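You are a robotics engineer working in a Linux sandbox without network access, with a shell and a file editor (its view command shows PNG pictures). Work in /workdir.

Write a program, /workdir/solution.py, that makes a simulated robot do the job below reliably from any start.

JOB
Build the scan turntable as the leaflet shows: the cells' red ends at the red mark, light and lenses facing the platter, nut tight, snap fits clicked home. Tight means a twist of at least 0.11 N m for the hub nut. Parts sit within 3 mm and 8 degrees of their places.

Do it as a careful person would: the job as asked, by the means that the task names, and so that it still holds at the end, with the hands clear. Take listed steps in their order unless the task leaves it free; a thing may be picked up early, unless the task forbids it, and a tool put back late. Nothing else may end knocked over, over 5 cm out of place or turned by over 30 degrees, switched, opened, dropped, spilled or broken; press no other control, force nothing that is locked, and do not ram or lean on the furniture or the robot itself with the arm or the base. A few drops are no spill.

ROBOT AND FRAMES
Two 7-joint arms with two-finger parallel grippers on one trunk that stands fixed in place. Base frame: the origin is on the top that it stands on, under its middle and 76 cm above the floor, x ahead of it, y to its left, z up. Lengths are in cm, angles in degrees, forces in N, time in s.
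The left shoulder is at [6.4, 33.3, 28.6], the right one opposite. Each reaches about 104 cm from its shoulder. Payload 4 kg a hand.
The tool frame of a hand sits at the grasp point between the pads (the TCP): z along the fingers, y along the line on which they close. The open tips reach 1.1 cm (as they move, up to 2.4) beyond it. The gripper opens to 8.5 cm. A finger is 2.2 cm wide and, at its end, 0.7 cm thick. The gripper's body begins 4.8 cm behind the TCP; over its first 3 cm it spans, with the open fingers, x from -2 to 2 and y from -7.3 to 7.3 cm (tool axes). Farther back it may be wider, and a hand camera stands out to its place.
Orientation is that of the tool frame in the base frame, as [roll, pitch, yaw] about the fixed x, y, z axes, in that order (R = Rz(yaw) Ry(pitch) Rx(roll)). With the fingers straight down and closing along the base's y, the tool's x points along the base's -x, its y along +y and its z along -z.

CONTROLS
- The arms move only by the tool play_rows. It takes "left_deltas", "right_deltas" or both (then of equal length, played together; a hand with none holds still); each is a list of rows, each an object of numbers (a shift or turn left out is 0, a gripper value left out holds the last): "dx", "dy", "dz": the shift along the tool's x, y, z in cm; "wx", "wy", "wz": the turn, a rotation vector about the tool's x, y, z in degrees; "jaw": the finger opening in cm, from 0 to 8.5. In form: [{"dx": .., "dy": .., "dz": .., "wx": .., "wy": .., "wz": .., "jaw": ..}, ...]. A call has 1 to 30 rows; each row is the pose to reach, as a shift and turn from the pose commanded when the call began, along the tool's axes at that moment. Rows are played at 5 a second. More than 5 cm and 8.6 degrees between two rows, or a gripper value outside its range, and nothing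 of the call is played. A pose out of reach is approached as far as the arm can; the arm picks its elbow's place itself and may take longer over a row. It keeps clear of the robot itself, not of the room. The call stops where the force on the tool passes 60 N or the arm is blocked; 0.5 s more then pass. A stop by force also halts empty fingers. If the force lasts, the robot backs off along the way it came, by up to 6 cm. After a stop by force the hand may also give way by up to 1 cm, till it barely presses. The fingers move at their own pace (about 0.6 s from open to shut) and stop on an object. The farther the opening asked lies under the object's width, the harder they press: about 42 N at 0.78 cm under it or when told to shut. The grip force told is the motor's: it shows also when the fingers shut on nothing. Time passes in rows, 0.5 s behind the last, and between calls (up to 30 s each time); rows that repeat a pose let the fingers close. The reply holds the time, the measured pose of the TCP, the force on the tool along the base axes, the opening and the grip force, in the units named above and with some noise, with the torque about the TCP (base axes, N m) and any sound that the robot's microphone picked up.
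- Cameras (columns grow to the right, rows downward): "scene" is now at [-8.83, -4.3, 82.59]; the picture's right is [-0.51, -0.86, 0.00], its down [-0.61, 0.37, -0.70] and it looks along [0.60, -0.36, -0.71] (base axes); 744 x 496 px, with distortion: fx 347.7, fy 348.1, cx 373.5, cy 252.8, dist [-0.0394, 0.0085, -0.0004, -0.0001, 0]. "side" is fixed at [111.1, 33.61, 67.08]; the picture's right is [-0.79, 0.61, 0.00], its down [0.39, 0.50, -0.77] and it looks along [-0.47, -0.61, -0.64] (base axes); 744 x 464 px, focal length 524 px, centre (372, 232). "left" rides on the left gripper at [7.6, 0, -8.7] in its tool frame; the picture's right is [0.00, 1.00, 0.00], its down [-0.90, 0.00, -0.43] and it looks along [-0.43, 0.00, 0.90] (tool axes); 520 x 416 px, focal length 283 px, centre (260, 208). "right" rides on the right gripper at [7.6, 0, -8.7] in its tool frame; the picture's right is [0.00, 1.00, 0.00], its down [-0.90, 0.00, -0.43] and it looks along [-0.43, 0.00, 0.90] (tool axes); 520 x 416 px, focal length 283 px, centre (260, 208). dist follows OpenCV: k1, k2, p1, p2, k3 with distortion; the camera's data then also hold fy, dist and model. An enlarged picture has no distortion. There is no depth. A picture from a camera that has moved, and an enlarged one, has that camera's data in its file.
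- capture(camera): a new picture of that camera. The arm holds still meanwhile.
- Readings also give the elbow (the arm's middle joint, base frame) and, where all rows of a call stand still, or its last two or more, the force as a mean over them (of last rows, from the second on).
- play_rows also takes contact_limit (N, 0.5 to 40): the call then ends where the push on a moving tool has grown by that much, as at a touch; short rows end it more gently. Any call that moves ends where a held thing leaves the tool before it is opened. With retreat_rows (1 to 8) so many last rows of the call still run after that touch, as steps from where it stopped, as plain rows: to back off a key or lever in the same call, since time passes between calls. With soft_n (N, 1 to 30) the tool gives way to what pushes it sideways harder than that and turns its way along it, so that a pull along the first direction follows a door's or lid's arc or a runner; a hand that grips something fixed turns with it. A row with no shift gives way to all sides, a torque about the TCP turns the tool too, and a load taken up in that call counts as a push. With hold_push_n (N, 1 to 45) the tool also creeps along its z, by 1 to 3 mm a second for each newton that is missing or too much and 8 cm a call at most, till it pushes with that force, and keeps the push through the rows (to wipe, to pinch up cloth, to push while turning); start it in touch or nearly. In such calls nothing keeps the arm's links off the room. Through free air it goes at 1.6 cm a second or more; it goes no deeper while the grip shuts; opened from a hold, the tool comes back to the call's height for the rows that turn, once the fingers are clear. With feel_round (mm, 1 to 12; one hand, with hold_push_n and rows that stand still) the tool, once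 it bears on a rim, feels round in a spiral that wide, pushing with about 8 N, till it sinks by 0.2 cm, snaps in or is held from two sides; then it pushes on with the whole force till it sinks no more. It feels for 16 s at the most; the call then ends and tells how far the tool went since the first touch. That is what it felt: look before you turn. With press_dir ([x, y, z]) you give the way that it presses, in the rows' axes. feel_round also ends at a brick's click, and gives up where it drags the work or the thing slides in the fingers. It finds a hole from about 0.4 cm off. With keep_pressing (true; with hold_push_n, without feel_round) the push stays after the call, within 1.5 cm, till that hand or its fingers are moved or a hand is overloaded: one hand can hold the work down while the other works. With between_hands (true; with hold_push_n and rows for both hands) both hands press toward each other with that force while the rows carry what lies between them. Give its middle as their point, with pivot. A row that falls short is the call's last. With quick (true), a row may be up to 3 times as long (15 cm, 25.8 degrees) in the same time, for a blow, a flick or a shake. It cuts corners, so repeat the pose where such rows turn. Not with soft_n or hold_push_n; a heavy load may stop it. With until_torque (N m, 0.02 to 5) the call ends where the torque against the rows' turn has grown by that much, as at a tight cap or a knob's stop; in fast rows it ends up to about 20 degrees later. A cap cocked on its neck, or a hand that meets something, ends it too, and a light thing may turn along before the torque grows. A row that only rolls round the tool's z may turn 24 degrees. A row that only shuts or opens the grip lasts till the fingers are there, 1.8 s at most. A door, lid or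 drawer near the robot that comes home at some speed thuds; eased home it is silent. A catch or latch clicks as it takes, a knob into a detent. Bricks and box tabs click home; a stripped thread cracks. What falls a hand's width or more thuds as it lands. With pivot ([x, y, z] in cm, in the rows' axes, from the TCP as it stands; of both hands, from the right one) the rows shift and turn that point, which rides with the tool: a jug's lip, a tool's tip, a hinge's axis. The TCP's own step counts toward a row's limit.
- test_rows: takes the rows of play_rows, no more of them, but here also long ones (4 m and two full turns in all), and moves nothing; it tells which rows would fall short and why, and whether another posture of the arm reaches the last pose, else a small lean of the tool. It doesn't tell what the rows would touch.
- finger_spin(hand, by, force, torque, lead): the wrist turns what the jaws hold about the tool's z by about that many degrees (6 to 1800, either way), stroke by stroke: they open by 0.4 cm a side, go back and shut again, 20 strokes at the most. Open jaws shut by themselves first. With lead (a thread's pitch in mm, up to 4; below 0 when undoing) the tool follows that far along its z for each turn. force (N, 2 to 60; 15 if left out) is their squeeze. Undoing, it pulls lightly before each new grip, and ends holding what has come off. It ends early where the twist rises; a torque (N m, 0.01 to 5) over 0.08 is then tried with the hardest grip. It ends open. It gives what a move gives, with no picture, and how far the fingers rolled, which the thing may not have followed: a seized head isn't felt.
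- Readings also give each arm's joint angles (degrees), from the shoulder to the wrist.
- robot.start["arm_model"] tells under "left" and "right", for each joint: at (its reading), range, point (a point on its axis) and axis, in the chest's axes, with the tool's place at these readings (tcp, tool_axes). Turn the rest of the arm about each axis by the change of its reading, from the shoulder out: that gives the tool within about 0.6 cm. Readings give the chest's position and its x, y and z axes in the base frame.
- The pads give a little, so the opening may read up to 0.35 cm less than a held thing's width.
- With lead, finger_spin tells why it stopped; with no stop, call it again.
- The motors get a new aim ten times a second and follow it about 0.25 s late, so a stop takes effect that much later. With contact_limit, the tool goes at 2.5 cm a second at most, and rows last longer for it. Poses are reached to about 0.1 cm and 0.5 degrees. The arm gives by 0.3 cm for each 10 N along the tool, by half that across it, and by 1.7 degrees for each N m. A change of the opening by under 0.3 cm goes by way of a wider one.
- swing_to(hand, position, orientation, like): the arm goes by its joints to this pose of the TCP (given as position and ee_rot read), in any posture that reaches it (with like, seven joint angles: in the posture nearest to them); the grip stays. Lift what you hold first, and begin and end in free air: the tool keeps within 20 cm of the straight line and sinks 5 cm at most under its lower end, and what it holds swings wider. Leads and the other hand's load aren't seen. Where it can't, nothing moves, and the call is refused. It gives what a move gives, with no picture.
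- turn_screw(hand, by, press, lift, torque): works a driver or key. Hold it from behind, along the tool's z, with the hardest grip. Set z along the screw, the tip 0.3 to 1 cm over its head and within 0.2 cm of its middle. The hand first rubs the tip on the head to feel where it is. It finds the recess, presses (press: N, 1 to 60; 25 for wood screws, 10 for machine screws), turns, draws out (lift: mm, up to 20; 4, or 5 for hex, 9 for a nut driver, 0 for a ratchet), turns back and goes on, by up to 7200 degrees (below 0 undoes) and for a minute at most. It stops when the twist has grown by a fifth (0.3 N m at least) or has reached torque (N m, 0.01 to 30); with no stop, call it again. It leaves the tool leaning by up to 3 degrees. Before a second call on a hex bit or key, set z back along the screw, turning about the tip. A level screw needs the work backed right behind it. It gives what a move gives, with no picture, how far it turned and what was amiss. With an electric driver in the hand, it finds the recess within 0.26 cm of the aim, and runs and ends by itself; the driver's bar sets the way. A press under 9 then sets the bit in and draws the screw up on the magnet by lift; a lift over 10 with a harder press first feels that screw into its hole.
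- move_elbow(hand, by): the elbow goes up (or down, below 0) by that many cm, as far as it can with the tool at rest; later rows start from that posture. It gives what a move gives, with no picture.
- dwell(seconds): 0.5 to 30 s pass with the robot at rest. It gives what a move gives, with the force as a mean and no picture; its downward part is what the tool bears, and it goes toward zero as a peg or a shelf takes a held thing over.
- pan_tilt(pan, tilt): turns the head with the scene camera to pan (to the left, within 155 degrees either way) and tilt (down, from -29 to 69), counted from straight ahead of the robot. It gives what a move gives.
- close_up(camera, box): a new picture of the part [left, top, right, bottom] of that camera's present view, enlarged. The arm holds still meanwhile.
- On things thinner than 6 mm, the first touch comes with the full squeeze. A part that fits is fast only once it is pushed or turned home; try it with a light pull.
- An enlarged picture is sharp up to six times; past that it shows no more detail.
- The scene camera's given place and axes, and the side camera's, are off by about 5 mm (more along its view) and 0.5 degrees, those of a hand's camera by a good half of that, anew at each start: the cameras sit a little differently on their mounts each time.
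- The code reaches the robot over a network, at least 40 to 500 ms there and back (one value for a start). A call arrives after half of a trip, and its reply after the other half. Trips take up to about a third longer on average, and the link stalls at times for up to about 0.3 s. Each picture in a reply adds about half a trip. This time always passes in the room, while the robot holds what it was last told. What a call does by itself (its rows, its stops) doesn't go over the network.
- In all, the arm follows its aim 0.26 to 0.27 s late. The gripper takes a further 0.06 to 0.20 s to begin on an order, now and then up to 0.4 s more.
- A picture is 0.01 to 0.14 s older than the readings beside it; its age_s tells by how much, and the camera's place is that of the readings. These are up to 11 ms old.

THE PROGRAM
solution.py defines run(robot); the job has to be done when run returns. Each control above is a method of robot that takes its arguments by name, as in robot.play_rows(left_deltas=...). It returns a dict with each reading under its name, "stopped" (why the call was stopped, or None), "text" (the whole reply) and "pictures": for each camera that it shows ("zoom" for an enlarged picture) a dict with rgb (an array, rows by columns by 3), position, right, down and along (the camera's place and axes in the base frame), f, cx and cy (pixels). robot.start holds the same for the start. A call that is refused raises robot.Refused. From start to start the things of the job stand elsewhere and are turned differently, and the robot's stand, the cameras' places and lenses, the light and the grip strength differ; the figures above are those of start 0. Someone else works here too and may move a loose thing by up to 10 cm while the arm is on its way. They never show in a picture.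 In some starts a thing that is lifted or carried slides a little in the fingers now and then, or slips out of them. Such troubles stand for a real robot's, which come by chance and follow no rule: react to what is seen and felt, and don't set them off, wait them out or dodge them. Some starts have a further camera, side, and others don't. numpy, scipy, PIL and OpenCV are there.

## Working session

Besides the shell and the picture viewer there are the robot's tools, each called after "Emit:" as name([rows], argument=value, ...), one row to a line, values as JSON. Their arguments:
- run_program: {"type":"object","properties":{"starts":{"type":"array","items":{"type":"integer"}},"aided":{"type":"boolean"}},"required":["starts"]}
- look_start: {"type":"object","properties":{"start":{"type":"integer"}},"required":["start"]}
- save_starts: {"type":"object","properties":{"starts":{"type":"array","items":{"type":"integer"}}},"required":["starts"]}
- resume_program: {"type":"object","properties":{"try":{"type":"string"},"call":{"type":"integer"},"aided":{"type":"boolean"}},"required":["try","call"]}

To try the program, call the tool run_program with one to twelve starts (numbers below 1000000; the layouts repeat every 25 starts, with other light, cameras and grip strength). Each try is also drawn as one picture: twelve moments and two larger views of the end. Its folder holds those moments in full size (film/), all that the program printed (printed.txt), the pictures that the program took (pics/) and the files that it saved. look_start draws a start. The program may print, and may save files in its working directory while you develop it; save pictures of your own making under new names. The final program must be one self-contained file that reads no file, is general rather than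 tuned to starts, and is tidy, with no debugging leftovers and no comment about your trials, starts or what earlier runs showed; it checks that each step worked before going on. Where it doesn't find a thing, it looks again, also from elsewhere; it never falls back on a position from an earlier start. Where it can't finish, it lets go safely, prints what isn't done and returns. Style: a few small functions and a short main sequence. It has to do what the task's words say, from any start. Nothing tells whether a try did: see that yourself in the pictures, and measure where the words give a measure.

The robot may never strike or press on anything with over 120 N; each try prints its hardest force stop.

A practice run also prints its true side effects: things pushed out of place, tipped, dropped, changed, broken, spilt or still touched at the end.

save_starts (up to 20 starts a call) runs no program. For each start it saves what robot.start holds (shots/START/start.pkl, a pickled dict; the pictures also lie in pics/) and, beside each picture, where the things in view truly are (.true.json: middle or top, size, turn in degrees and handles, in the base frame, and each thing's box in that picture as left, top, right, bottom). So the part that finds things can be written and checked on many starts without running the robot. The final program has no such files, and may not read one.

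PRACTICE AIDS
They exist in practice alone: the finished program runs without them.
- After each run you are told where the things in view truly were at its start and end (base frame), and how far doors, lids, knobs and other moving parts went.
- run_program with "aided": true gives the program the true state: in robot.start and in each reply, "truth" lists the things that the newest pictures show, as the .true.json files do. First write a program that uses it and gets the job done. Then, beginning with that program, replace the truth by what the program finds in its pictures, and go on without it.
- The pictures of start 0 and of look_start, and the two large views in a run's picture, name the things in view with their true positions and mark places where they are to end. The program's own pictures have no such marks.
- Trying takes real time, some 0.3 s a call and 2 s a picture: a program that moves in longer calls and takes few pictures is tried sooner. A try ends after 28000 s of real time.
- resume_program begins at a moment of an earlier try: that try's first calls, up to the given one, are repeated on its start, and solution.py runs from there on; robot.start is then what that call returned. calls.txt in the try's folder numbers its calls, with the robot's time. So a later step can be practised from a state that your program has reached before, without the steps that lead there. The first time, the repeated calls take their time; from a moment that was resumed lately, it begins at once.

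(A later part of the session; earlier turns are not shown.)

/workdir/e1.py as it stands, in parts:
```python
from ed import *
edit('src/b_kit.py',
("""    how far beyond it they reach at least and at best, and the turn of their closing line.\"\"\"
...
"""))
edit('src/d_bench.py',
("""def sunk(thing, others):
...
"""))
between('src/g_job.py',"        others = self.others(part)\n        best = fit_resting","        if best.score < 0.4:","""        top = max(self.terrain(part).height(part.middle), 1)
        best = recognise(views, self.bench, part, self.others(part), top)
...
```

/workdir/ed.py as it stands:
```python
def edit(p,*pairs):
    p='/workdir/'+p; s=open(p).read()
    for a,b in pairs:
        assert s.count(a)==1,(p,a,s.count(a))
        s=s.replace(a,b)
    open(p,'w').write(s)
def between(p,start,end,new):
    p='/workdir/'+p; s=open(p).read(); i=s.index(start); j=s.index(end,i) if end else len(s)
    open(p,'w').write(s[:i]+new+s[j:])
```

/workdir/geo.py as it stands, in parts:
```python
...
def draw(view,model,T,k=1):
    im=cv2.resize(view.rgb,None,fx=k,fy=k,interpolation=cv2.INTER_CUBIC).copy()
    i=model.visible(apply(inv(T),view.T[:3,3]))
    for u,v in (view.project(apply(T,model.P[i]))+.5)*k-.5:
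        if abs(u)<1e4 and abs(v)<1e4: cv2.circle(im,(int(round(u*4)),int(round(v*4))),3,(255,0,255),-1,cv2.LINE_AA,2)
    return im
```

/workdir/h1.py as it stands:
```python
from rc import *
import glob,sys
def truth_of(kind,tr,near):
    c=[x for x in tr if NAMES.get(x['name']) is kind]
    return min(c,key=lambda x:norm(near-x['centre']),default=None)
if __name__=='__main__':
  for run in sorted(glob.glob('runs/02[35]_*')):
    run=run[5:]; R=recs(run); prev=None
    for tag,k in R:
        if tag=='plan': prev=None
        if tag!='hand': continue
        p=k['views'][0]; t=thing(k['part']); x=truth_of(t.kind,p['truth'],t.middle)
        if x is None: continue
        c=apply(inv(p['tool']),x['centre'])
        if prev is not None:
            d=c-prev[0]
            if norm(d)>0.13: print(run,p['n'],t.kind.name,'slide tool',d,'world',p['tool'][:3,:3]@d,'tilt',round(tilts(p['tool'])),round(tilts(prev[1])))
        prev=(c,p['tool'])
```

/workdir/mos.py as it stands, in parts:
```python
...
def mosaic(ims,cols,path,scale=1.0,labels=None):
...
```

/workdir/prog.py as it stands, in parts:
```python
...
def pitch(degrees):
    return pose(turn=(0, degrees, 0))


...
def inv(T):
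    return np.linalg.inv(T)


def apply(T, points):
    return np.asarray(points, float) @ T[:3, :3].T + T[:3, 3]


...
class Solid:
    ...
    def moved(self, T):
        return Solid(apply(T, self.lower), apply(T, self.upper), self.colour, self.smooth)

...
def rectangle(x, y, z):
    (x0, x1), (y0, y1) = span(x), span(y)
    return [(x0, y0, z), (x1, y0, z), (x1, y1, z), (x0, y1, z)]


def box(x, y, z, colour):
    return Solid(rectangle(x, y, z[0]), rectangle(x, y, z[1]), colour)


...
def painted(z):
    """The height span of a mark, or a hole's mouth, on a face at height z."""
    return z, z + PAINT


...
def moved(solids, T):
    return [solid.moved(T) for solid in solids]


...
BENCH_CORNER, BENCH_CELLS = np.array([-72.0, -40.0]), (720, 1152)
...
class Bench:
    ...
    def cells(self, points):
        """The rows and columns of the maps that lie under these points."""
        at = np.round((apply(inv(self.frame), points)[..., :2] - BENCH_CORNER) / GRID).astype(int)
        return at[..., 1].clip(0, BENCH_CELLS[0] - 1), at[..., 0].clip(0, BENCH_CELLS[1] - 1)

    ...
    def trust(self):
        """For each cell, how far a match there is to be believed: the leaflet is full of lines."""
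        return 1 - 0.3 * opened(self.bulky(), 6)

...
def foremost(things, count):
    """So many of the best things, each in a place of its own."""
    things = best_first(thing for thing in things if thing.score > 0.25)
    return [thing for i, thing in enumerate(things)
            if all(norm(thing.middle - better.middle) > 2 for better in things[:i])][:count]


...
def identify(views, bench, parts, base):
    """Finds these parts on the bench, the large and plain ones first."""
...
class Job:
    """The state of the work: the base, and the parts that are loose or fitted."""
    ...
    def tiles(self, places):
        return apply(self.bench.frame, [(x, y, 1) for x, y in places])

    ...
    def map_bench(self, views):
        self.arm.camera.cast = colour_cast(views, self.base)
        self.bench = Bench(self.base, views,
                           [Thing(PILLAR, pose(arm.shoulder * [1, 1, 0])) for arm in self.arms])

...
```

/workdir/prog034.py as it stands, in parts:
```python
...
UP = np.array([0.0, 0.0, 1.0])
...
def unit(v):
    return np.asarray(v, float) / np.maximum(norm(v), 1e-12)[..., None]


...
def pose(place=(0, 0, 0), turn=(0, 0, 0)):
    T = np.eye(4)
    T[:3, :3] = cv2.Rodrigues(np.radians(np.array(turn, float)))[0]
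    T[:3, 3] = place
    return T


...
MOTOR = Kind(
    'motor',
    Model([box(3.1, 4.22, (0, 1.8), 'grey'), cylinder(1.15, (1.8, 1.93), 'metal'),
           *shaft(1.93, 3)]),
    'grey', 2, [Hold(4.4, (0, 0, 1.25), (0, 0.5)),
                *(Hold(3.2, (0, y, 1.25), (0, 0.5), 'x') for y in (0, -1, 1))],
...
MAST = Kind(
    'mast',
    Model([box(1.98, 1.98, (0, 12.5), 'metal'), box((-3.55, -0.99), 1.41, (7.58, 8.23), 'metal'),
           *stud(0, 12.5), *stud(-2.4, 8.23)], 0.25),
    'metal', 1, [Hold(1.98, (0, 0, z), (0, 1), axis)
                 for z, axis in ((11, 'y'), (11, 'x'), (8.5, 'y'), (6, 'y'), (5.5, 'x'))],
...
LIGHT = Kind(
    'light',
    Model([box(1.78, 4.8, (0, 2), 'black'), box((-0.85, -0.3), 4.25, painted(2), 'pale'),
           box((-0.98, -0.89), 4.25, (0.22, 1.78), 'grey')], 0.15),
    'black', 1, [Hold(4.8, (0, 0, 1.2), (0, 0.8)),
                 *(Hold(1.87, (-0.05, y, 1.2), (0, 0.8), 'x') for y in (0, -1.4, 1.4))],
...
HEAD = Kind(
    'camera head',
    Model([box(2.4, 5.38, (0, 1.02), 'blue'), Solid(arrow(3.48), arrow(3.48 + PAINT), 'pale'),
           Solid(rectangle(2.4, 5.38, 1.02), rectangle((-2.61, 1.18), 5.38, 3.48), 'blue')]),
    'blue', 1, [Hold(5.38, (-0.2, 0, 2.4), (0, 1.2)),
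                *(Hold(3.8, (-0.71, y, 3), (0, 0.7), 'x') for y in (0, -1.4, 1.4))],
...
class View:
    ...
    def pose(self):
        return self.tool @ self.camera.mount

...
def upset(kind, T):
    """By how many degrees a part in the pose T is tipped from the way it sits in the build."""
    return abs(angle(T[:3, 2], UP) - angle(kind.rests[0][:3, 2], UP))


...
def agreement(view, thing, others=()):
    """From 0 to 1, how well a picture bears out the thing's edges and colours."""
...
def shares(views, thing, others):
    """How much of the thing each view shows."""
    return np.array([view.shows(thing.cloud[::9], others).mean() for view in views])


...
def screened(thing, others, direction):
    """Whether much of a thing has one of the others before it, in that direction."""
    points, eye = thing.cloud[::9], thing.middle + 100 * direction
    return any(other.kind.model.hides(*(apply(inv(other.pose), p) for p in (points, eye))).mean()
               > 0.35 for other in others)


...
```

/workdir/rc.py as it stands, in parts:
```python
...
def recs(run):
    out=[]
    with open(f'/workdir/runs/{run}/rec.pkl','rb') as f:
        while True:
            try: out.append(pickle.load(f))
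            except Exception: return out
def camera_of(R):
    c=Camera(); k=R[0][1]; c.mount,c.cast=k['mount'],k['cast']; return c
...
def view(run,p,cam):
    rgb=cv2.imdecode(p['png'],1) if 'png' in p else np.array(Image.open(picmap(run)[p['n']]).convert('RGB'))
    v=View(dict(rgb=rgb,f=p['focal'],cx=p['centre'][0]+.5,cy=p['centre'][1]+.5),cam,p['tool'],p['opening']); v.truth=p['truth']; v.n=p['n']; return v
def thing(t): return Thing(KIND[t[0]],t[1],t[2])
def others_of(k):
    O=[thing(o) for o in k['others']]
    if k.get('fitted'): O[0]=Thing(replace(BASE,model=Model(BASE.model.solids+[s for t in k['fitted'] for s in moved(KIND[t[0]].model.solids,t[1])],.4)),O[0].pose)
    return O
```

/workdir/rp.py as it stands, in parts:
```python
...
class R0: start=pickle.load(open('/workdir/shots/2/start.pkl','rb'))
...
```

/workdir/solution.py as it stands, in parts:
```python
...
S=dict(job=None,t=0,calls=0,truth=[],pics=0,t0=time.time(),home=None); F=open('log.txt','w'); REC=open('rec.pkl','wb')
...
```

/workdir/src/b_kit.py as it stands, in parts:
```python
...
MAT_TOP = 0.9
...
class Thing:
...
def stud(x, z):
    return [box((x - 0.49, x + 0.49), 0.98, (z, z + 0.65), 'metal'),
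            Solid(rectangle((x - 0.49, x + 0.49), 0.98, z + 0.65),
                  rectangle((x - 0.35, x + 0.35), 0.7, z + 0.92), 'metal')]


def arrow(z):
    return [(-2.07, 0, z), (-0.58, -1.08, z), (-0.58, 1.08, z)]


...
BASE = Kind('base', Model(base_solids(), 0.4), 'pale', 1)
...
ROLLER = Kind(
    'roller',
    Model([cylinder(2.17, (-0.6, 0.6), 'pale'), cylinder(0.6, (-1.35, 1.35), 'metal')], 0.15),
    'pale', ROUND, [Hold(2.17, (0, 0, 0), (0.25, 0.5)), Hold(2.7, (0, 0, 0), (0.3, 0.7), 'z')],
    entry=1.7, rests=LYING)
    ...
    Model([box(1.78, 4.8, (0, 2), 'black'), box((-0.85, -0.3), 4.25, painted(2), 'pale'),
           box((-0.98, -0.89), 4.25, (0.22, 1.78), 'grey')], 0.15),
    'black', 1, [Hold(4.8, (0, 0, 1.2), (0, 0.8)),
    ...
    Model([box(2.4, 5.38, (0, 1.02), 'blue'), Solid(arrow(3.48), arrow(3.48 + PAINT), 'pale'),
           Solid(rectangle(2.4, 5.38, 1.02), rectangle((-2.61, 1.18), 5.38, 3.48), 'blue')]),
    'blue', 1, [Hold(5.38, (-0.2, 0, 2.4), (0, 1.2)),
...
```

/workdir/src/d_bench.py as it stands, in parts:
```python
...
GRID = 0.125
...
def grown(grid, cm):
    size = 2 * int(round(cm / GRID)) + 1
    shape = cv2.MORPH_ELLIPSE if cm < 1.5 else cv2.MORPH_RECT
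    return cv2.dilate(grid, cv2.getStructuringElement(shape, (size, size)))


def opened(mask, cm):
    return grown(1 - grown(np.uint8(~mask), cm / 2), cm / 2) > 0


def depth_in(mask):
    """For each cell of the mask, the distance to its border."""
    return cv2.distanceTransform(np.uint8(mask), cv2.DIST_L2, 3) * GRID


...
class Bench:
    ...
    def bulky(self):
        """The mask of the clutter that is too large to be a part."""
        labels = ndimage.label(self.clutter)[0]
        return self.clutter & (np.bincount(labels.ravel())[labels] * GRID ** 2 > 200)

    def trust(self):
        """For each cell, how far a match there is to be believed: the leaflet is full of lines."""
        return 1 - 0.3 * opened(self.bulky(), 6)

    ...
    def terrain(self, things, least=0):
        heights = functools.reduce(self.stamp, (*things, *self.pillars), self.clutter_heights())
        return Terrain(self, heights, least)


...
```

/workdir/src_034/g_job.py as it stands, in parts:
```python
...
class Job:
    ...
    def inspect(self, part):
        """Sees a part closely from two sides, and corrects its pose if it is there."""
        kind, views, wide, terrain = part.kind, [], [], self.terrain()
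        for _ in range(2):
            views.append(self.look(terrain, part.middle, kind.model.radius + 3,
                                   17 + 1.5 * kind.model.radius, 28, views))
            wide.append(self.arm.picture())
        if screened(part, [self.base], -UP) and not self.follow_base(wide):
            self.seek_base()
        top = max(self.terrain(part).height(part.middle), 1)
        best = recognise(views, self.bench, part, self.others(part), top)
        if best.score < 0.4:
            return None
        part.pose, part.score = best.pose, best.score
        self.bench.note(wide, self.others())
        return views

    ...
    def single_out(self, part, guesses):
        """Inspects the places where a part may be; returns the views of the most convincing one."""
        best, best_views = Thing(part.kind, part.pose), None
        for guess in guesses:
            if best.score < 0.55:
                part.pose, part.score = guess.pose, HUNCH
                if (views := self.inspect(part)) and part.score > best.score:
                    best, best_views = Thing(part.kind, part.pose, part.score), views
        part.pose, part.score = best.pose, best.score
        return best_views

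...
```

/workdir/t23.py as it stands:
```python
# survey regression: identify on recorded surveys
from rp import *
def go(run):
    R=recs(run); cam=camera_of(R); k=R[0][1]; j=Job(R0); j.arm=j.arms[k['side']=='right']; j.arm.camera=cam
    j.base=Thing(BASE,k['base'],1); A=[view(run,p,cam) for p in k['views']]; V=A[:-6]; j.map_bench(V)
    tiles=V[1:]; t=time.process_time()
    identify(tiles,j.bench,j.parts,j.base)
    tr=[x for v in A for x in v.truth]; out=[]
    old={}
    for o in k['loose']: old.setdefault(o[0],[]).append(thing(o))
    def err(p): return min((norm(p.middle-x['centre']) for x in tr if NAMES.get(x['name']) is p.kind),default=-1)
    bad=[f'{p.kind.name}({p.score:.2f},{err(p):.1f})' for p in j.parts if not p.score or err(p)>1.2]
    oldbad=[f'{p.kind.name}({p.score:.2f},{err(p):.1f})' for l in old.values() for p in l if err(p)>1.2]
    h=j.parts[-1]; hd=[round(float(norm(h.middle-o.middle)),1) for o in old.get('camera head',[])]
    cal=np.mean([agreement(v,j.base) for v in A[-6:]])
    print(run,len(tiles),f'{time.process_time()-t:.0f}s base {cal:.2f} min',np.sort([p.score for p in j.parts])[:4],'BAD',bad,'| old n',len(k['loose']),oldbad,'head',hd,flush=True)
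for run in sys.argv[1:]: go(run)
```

View /workdir/tmp.png

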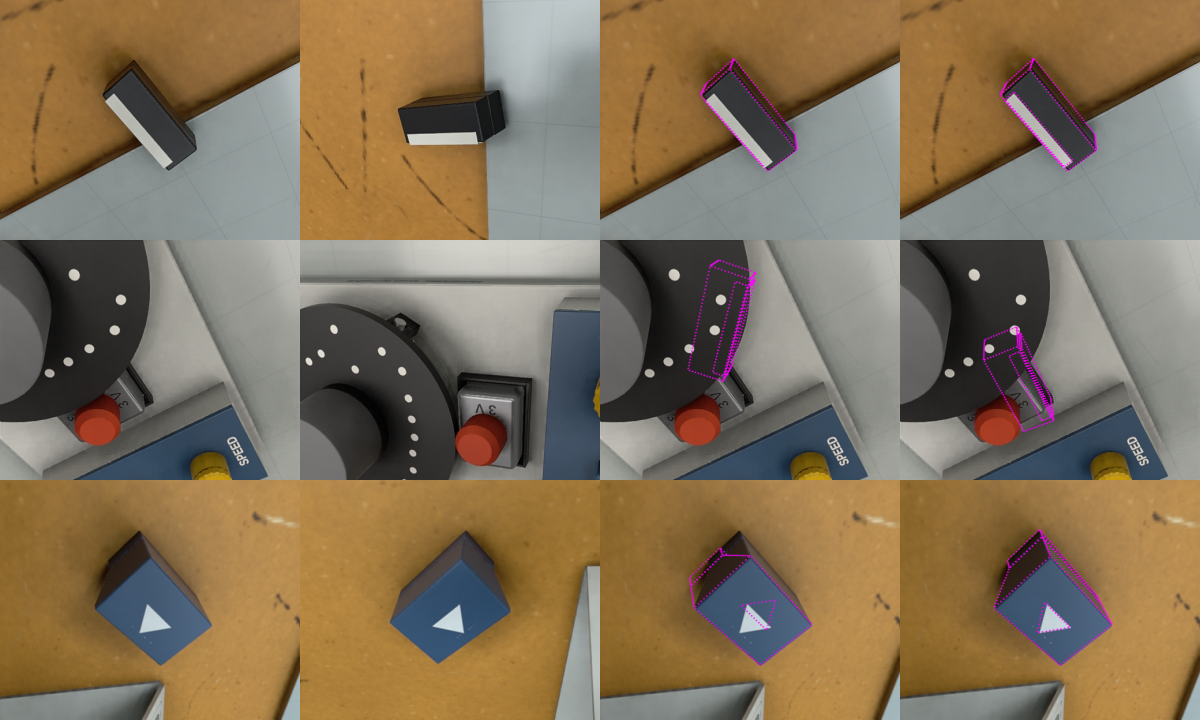

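```bash
cd /workdir && cat > t31.py <<'EOF'
from rp import *
import prog034
out=[]; ims=[]
for run in sys.argv[1:]:
    R=recs(run); cam=camera_of(R); S=[]
    for n,(tag,k) in enumerate(R):
        if tag!='inspect': continue
        t=thing(k['part'])
        if k['ok'] and t.kind in(LIGHT,HEAD,MAST,MOTOR) and upset(t.kind,t.pose)>60:
            for p in k['views']:
                v=view(run,p,cam)
                if unit(v.eye-t.middle)@t.pose[:3,2]<-.35: ims.append(draw(v,[t]))
        O=others_of(k)
        if n%2 or not screened(t,O[:1],-UP): continue
        W=[view(run,p,cam) for p in k['wide']]; W=list(itertools.compress(W,shares(W,O[0],O[1:]+[t])>.2))
        if W: S.append(np.mean([agreement(v,O[0],O[1:]+[t]) for v in W]))
    print(run,np.percentile(S,[0,20,50]).round(2),end='; ')
if ims: mosaic(ims[:9],3,'tmp.png',scale=.8)
EOF
python t31.py $(ls runs | grep -E '^03[34]_')
```

```text
033_start52 [0.59 0.62 0.69]; 033_start53 [0.54 0.57 0.64]; 033_start55 [0.59 0.64 0.68]; 033_start56 [0.65 0.68 0.71]; 033_start58 [0.66 0.67 0.69]; 033_start60 [0.64 0.68 0.72]; 033_start66 [0.69 0.69 0.73]; 033_start71 [0.66 0.68 0.69]; 033_start72 [0.56 0.59 0.63]; 033_start87 [0.62 0.66 0.67]; 034_start63 [0.63 0.66 0.66]; 034_start64 [0.56 0.63 0.67]; 034_start65 [0.61 0.66 0.69]; 034_start67 [0.52 0.6  0.64]; 034_start73 [0.58 0.64 0.68]; 034_start74 [0.63 0.66 0.69]; 034_start83 [0.61 0.66 0.68]; 034_start85 [0.52 0.55 0.6 ]; 034_start86 [0.6  0.64 0.66]; 034_start94 [0.67 0.68 0.71]; 
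```

View /workdir/tmp.png

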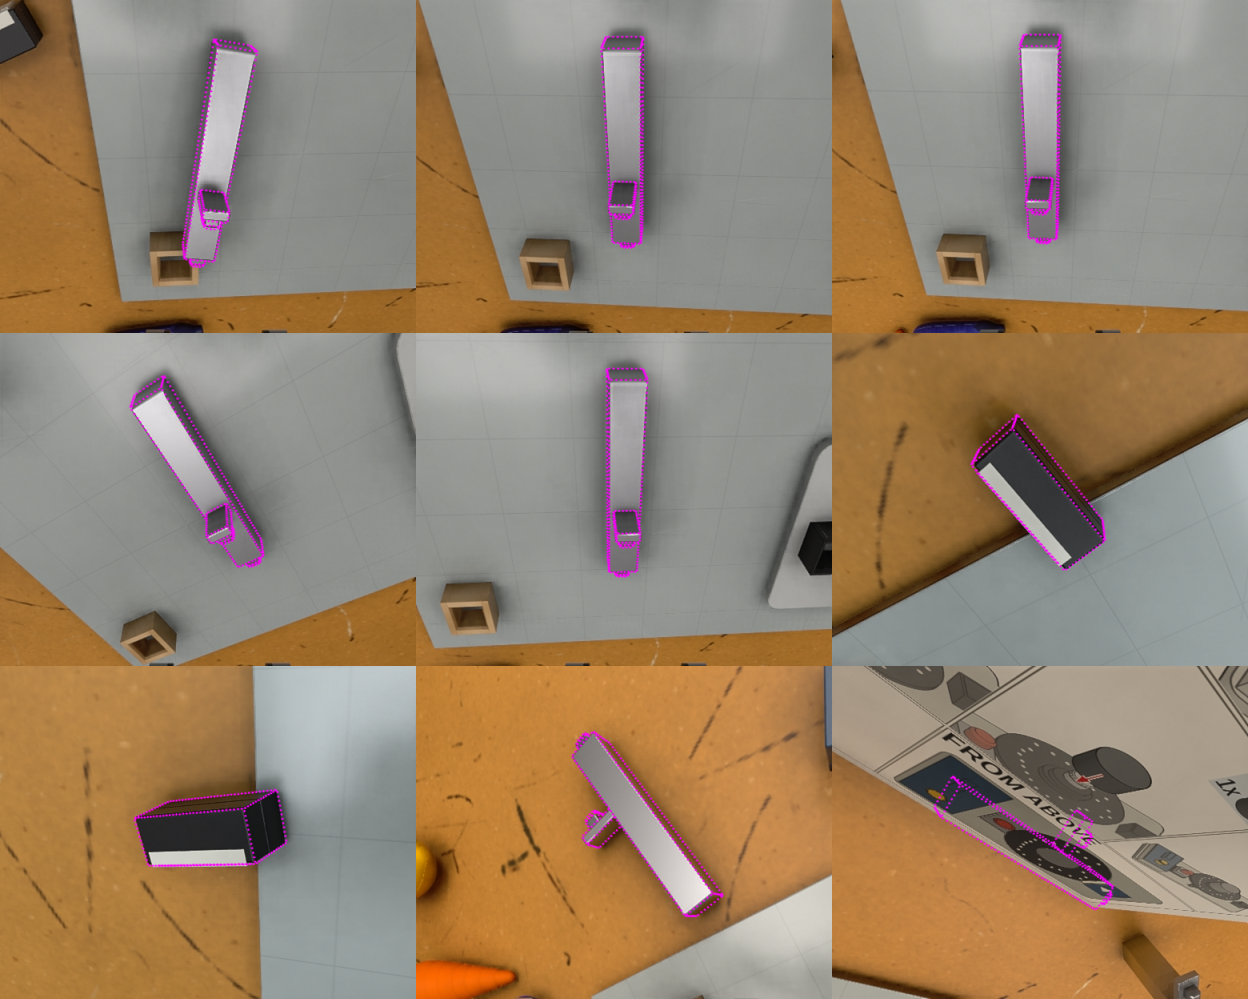

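```bash
cd /workdir && python - <<'EOF'
from ed import *
edit('src/b_kit.py',
('''def arrow(z):''','''def socket():
    """The mouth of the hole, in a part's foot, that takes a stud."""
    return box(1, 1, painted(0), 'hole').moved(pitch(180))


def arrow(z):'''),
("(0.22, 1.78), 'grey')], 0.15),","(0.22, 1.78), 'grey'), socket()], 0.15),"),
("rectangle((-2.61, 1.18), 5.38, 3.48), 'blue')]),","rectangle((-2.61, 1.18), 5.38, 3.48), 'blue'),\n           socket()]),"))
edit('src/g_job.py',("        if best.score < 0.4:\n","        if best.score < 0.41:\n"),("if best.score < 0.55:","if best.score < 0.56:"))
EOF
python build.py; python lint.py
timeout 250 python t23.py 034_start74 033_start72 > o1.txt 2>&1 & timeout 250 python t23.py 034_start83 034_start65 > o2.txt 2>&1; wait; cat o1.txt o2.txt; rm -f data/H.pkl; df -h /workdir | tail -1; du -sh runs
```

```text
1941 lines
BIG match 29
034_start74 12 69s base 0.65 min [0.56 0.58 0.58 0.6 ] BAD [] | old n 17 ['mast(0.32,14.6)'] head [0.0]
033_start72 12 73s base 0.56 min [0.51 0.55 0.57 0.58] BAD ['motor(0.65,1.5)', 'roller(0.61,46.1)'] | old n 17 ['motor(0.69,1.5)', 'mast(0.35,11.7)'] head [0.6]
034_start83 12 70s base 0.64 min [0.56 0.58 0.61 0.61] BAD [] | old n 17 [] head [0.1]
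034_start65 12 60s base 0.65 min [0.52 0.58 0.58 0.59] BAD [] | old n 17 [] head [0.0]
/dev/vda        252G  8.4G   73G  11% /
6.6G	runs
```

```bash
cd /workdir && cat > t32.py <<'EOF'
from rp import *
run=sys.argv[1]
R=recs(run); cam=camera_of(R); k=R[0][1]; j=Job(R0); j.arm=j.arms[k['side']=='right']; j.arm.camera=cam
j.base=Thing(BASE,k['base'],1); A=[view(run,p,cam) for p in k['views']]; V=A[:-6]; j.map_bench(V); tiles=V[1:]
s0=prog.sightings
def s(views,bench,kind,known,th,lift=0):
    C=s0(views,bench,kind,known,th,lift)
    if kind is ROLLER: print(th,[(apply(inv(j.base.pose),c.middle)[:2].round().tolist(),round(float(c.score),2)) for c in foremost(C,7)])
    return C
prog.sightings=s
identify(tiles,j.bench,j.parts,j.base); ims=[]
for p in j.parts:
    if p.kind is ROLLER:
        sh=shares(tiles,p,[]); print(sh); v=tiles[sh.argmax()]; ims+=[draw(v,[p],3,400)]
mosaic(ims,3,'tmp.png')
EOF
python t32.py 033_start72; grep -A6 "== roller" runs/033_start55/log.txt | grep -E "inspect|where|==" | cut -c1-200
```

```text
False [([-9.0, -15.0], 0.68), ([-9.0, 31.0], 0.61), ([-3.0, -15.0], 0.56), ([3.0, -16.0], 0.53), ([-36.0, -18.0], 0.36), ([36.0, 6.0], 0.33)]
True [([-3.0, -16.0], 0.59), ([3.0, -16.0], 0.57), ([-41.0, -19.0], 0.35), ([36.0, 5.0], 0.34), ([-35.0, -19.0], 0.3)]
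[0. 0. 1. 0. 0. 0. 0. 0. 0. 0. 0. 0.]
[0.   0.   0.   0.   0.   0.   0.   0.   0.   0.75 0.   0.  ]
[0. 0. 1. 1. 0. 0. 0. 0. 0. 0. 0. 0.]
[291 608s] == roller
[297 620s]   inspect roller at [  2.99 -15.52  -0.12] upset 0.0 score 0.62 err [ 0.04 -0.02 -0.12] moved 0.22
[322 663s] == roller
[328 675s]   inspect roller at [ -2.95 -15.49  -0.12] upset 0.0 score 0.61 err [-0.02  0.06 -0.12] moved 0.20
[346 708s] == roller
[356 725s]   inspect NOT SEEN
[362 740s]   whereabouts 1 ['roller at [39.27  2.09 -0.11] upset 0.1 score 0.35 err [22.82 25.8  -1.3 ]', 'roller at [ 39.31 -18.46  -0.11] upset 0.1 score 0.29 err [37.38 11.3  -1.3 ]', 'roller at [3
[368 751s]   inspect NOT SEEN
[374 762s]   inspect NOT SEEN
[380 775s]   inspect NOT SEEN
[382 783s]   whereabouts 1 ['roller at [ 38.8  -19.12   0.01] upset 15.1 score 0.33 err [37.48 10.48 -1.19]']
```

View /workdir/tmp.png

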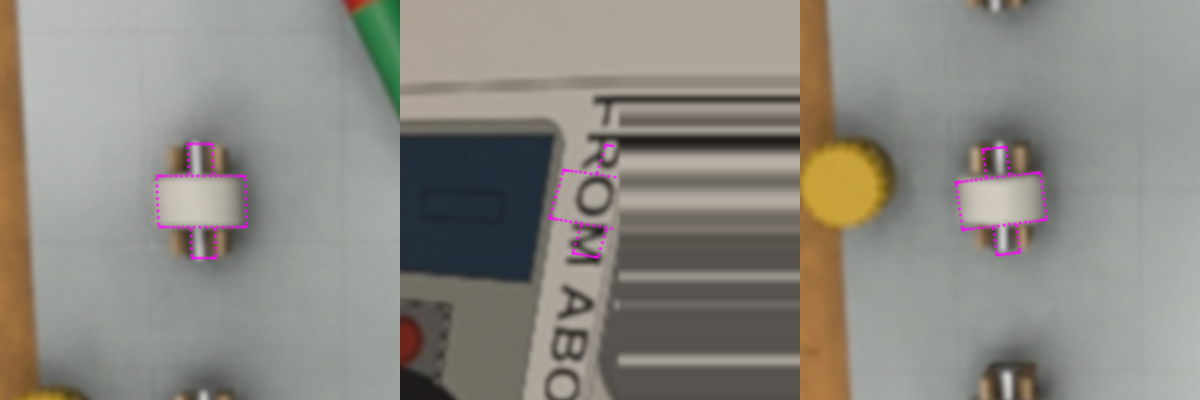

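```bash
cd /workdir && python - <<'EOF'
from ed import *
edit('src/d_bench.py',("opened(self.bulky(), 6)","opened(self.bulky() | (depth_in(self.table) <= 1.5), 6)"))
EOF
python build.py; python lint.py; timeout 250 python t23.py 033_start72 > o1.txt 2>&1 & timeout 250 python t23.py 033_start55 > o2.txt 2>&1; wait; cat o1.txt o2.txt
```

```text
1941 lines
BIG match 29
033_start72 12 75s base 0.56 min [0.51 0.55 0.57 0.58] BAD ['motor(0.65,1.5)', 'roller(0.61,46.1)'] | old n 17 ['motor(0.69,1.5)', 'mast(0.35,11.7)'] head [0.6]
033_start55 11 50s base 0.66 min [0.38 0.55 0.57 0.62] BAD [] | old n 17 ['roller(0.60,47.3)'] head [0.5]
```

```bash
cd /workdir && cat > t33.py <<'EOF'
from rp import *
ims=[]
for run in sys.argv[1:]:
    R=recs(run); cam=camera_of(R); k=R[0][1]; j=Job(R0); j.arm=j.arms[k['side']=='right']; j.arm.camera=cam
    j.base=Thing(BASE,k['base'],1); A=[view(run,p,cam) for p in k['views']]; V=A[:-6]; j.map_bench(V); b=j.bench
    im=np.zeros((*BENCH_CELLS,3),np.uint8); im[b.table>0]=(150,110,60); im[b.mat]=(130,140,130); im[b.clutter]=(0,0,255); im[b.bulky()]=(255,0,0); im[~b.seen]//=2; im[...,1]+=np.uint8(60*(b.trust()<1))
    r,c=b.cells(apply(j.base.pose,(-9,31,0))); cv2.circle(im,(int(c),int(r)),8,(255,255,255),2); ims.append(im[::-1])
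mosaic(ims,2,'tmp.png',scale=.55)
EOF
python t33.py 033_start72 034_start74 034_start86 034_start83
```

```text
(no output)
```

View /workdir/tmp.png

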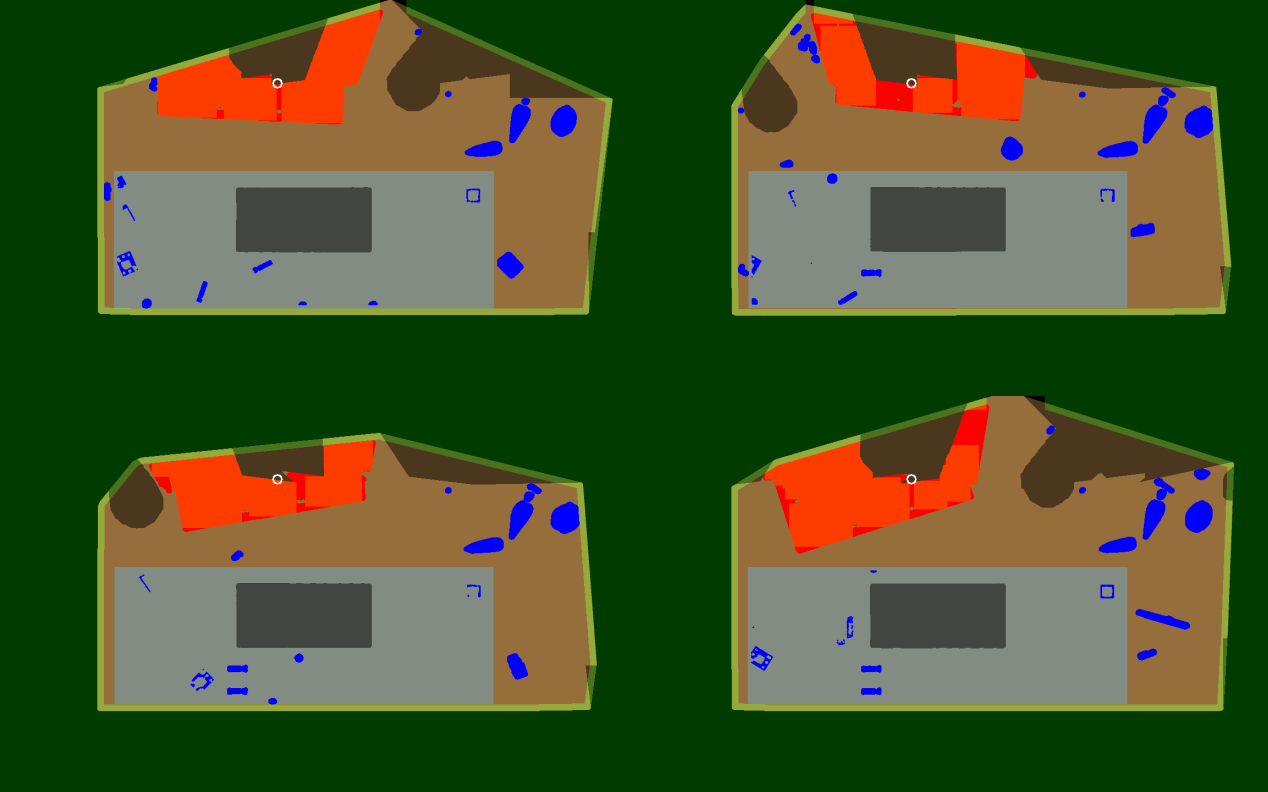

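```bash
cd /workdir && python - <<'EOF'
from ed import *
between('src/d_bench.py','    def bulky(self):','    def terrain(self','''    def bulky(self):
        """The mask of the clutter that is too large to be a part, and of what it may hide."""
        labels = ndimage.label(self.clutter)[0]
        large = self.clutter & (np.bincount(labels.ravel())[labels] * GRID ** 2 > 200)
        return large | ~self.seen & (grown(np.uint8(large), 8) > 0)

    def trust(self):
        """For each cell, how far a match there is to be believed: the leaflet is full of lines."""
        return 1 - 0.3 * opened(ndimage.binary_closing(self.bulky(), np.ones((9, 9))), 6)

    def clutter_heights(self):
        """Unknown things are taken to be about as high as they are wide. Bulky ones, such as
        the leaflet's stand, are taken to rise steeply away from the mat."""
        high = grown(1 + 2 * depth_in(self.clutter), 4) * self.clutter
        bulky, away = self.bulky(), depth_in(~self.mat)
        if bulky.any():
            high = np.maximum(high, bulky * (1 + 1.7 * (away - away[bulky & self.seen].min())))
        return np.float32(MAT_TOP * self.mat + np.minimum(high, 28))

''')
EOF
python build.py; python lint.py; python t33.py 033_start72 034_start74 034_start86 034_start83 & timeout 250 python t23.py 033_start72 > o1.txt 2>&1; wait; cat o1.txt
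```

```text
1941 lines
BIG match 29
033_start72 12 78s base 0.56 min [0.51 0.55 0.57 0.57] BAD ['motor(0.65,1.5)'] | old n 17 ['motor(0.69,1.5)', 'mast(0.35,11.7)'] head [0.6]
```

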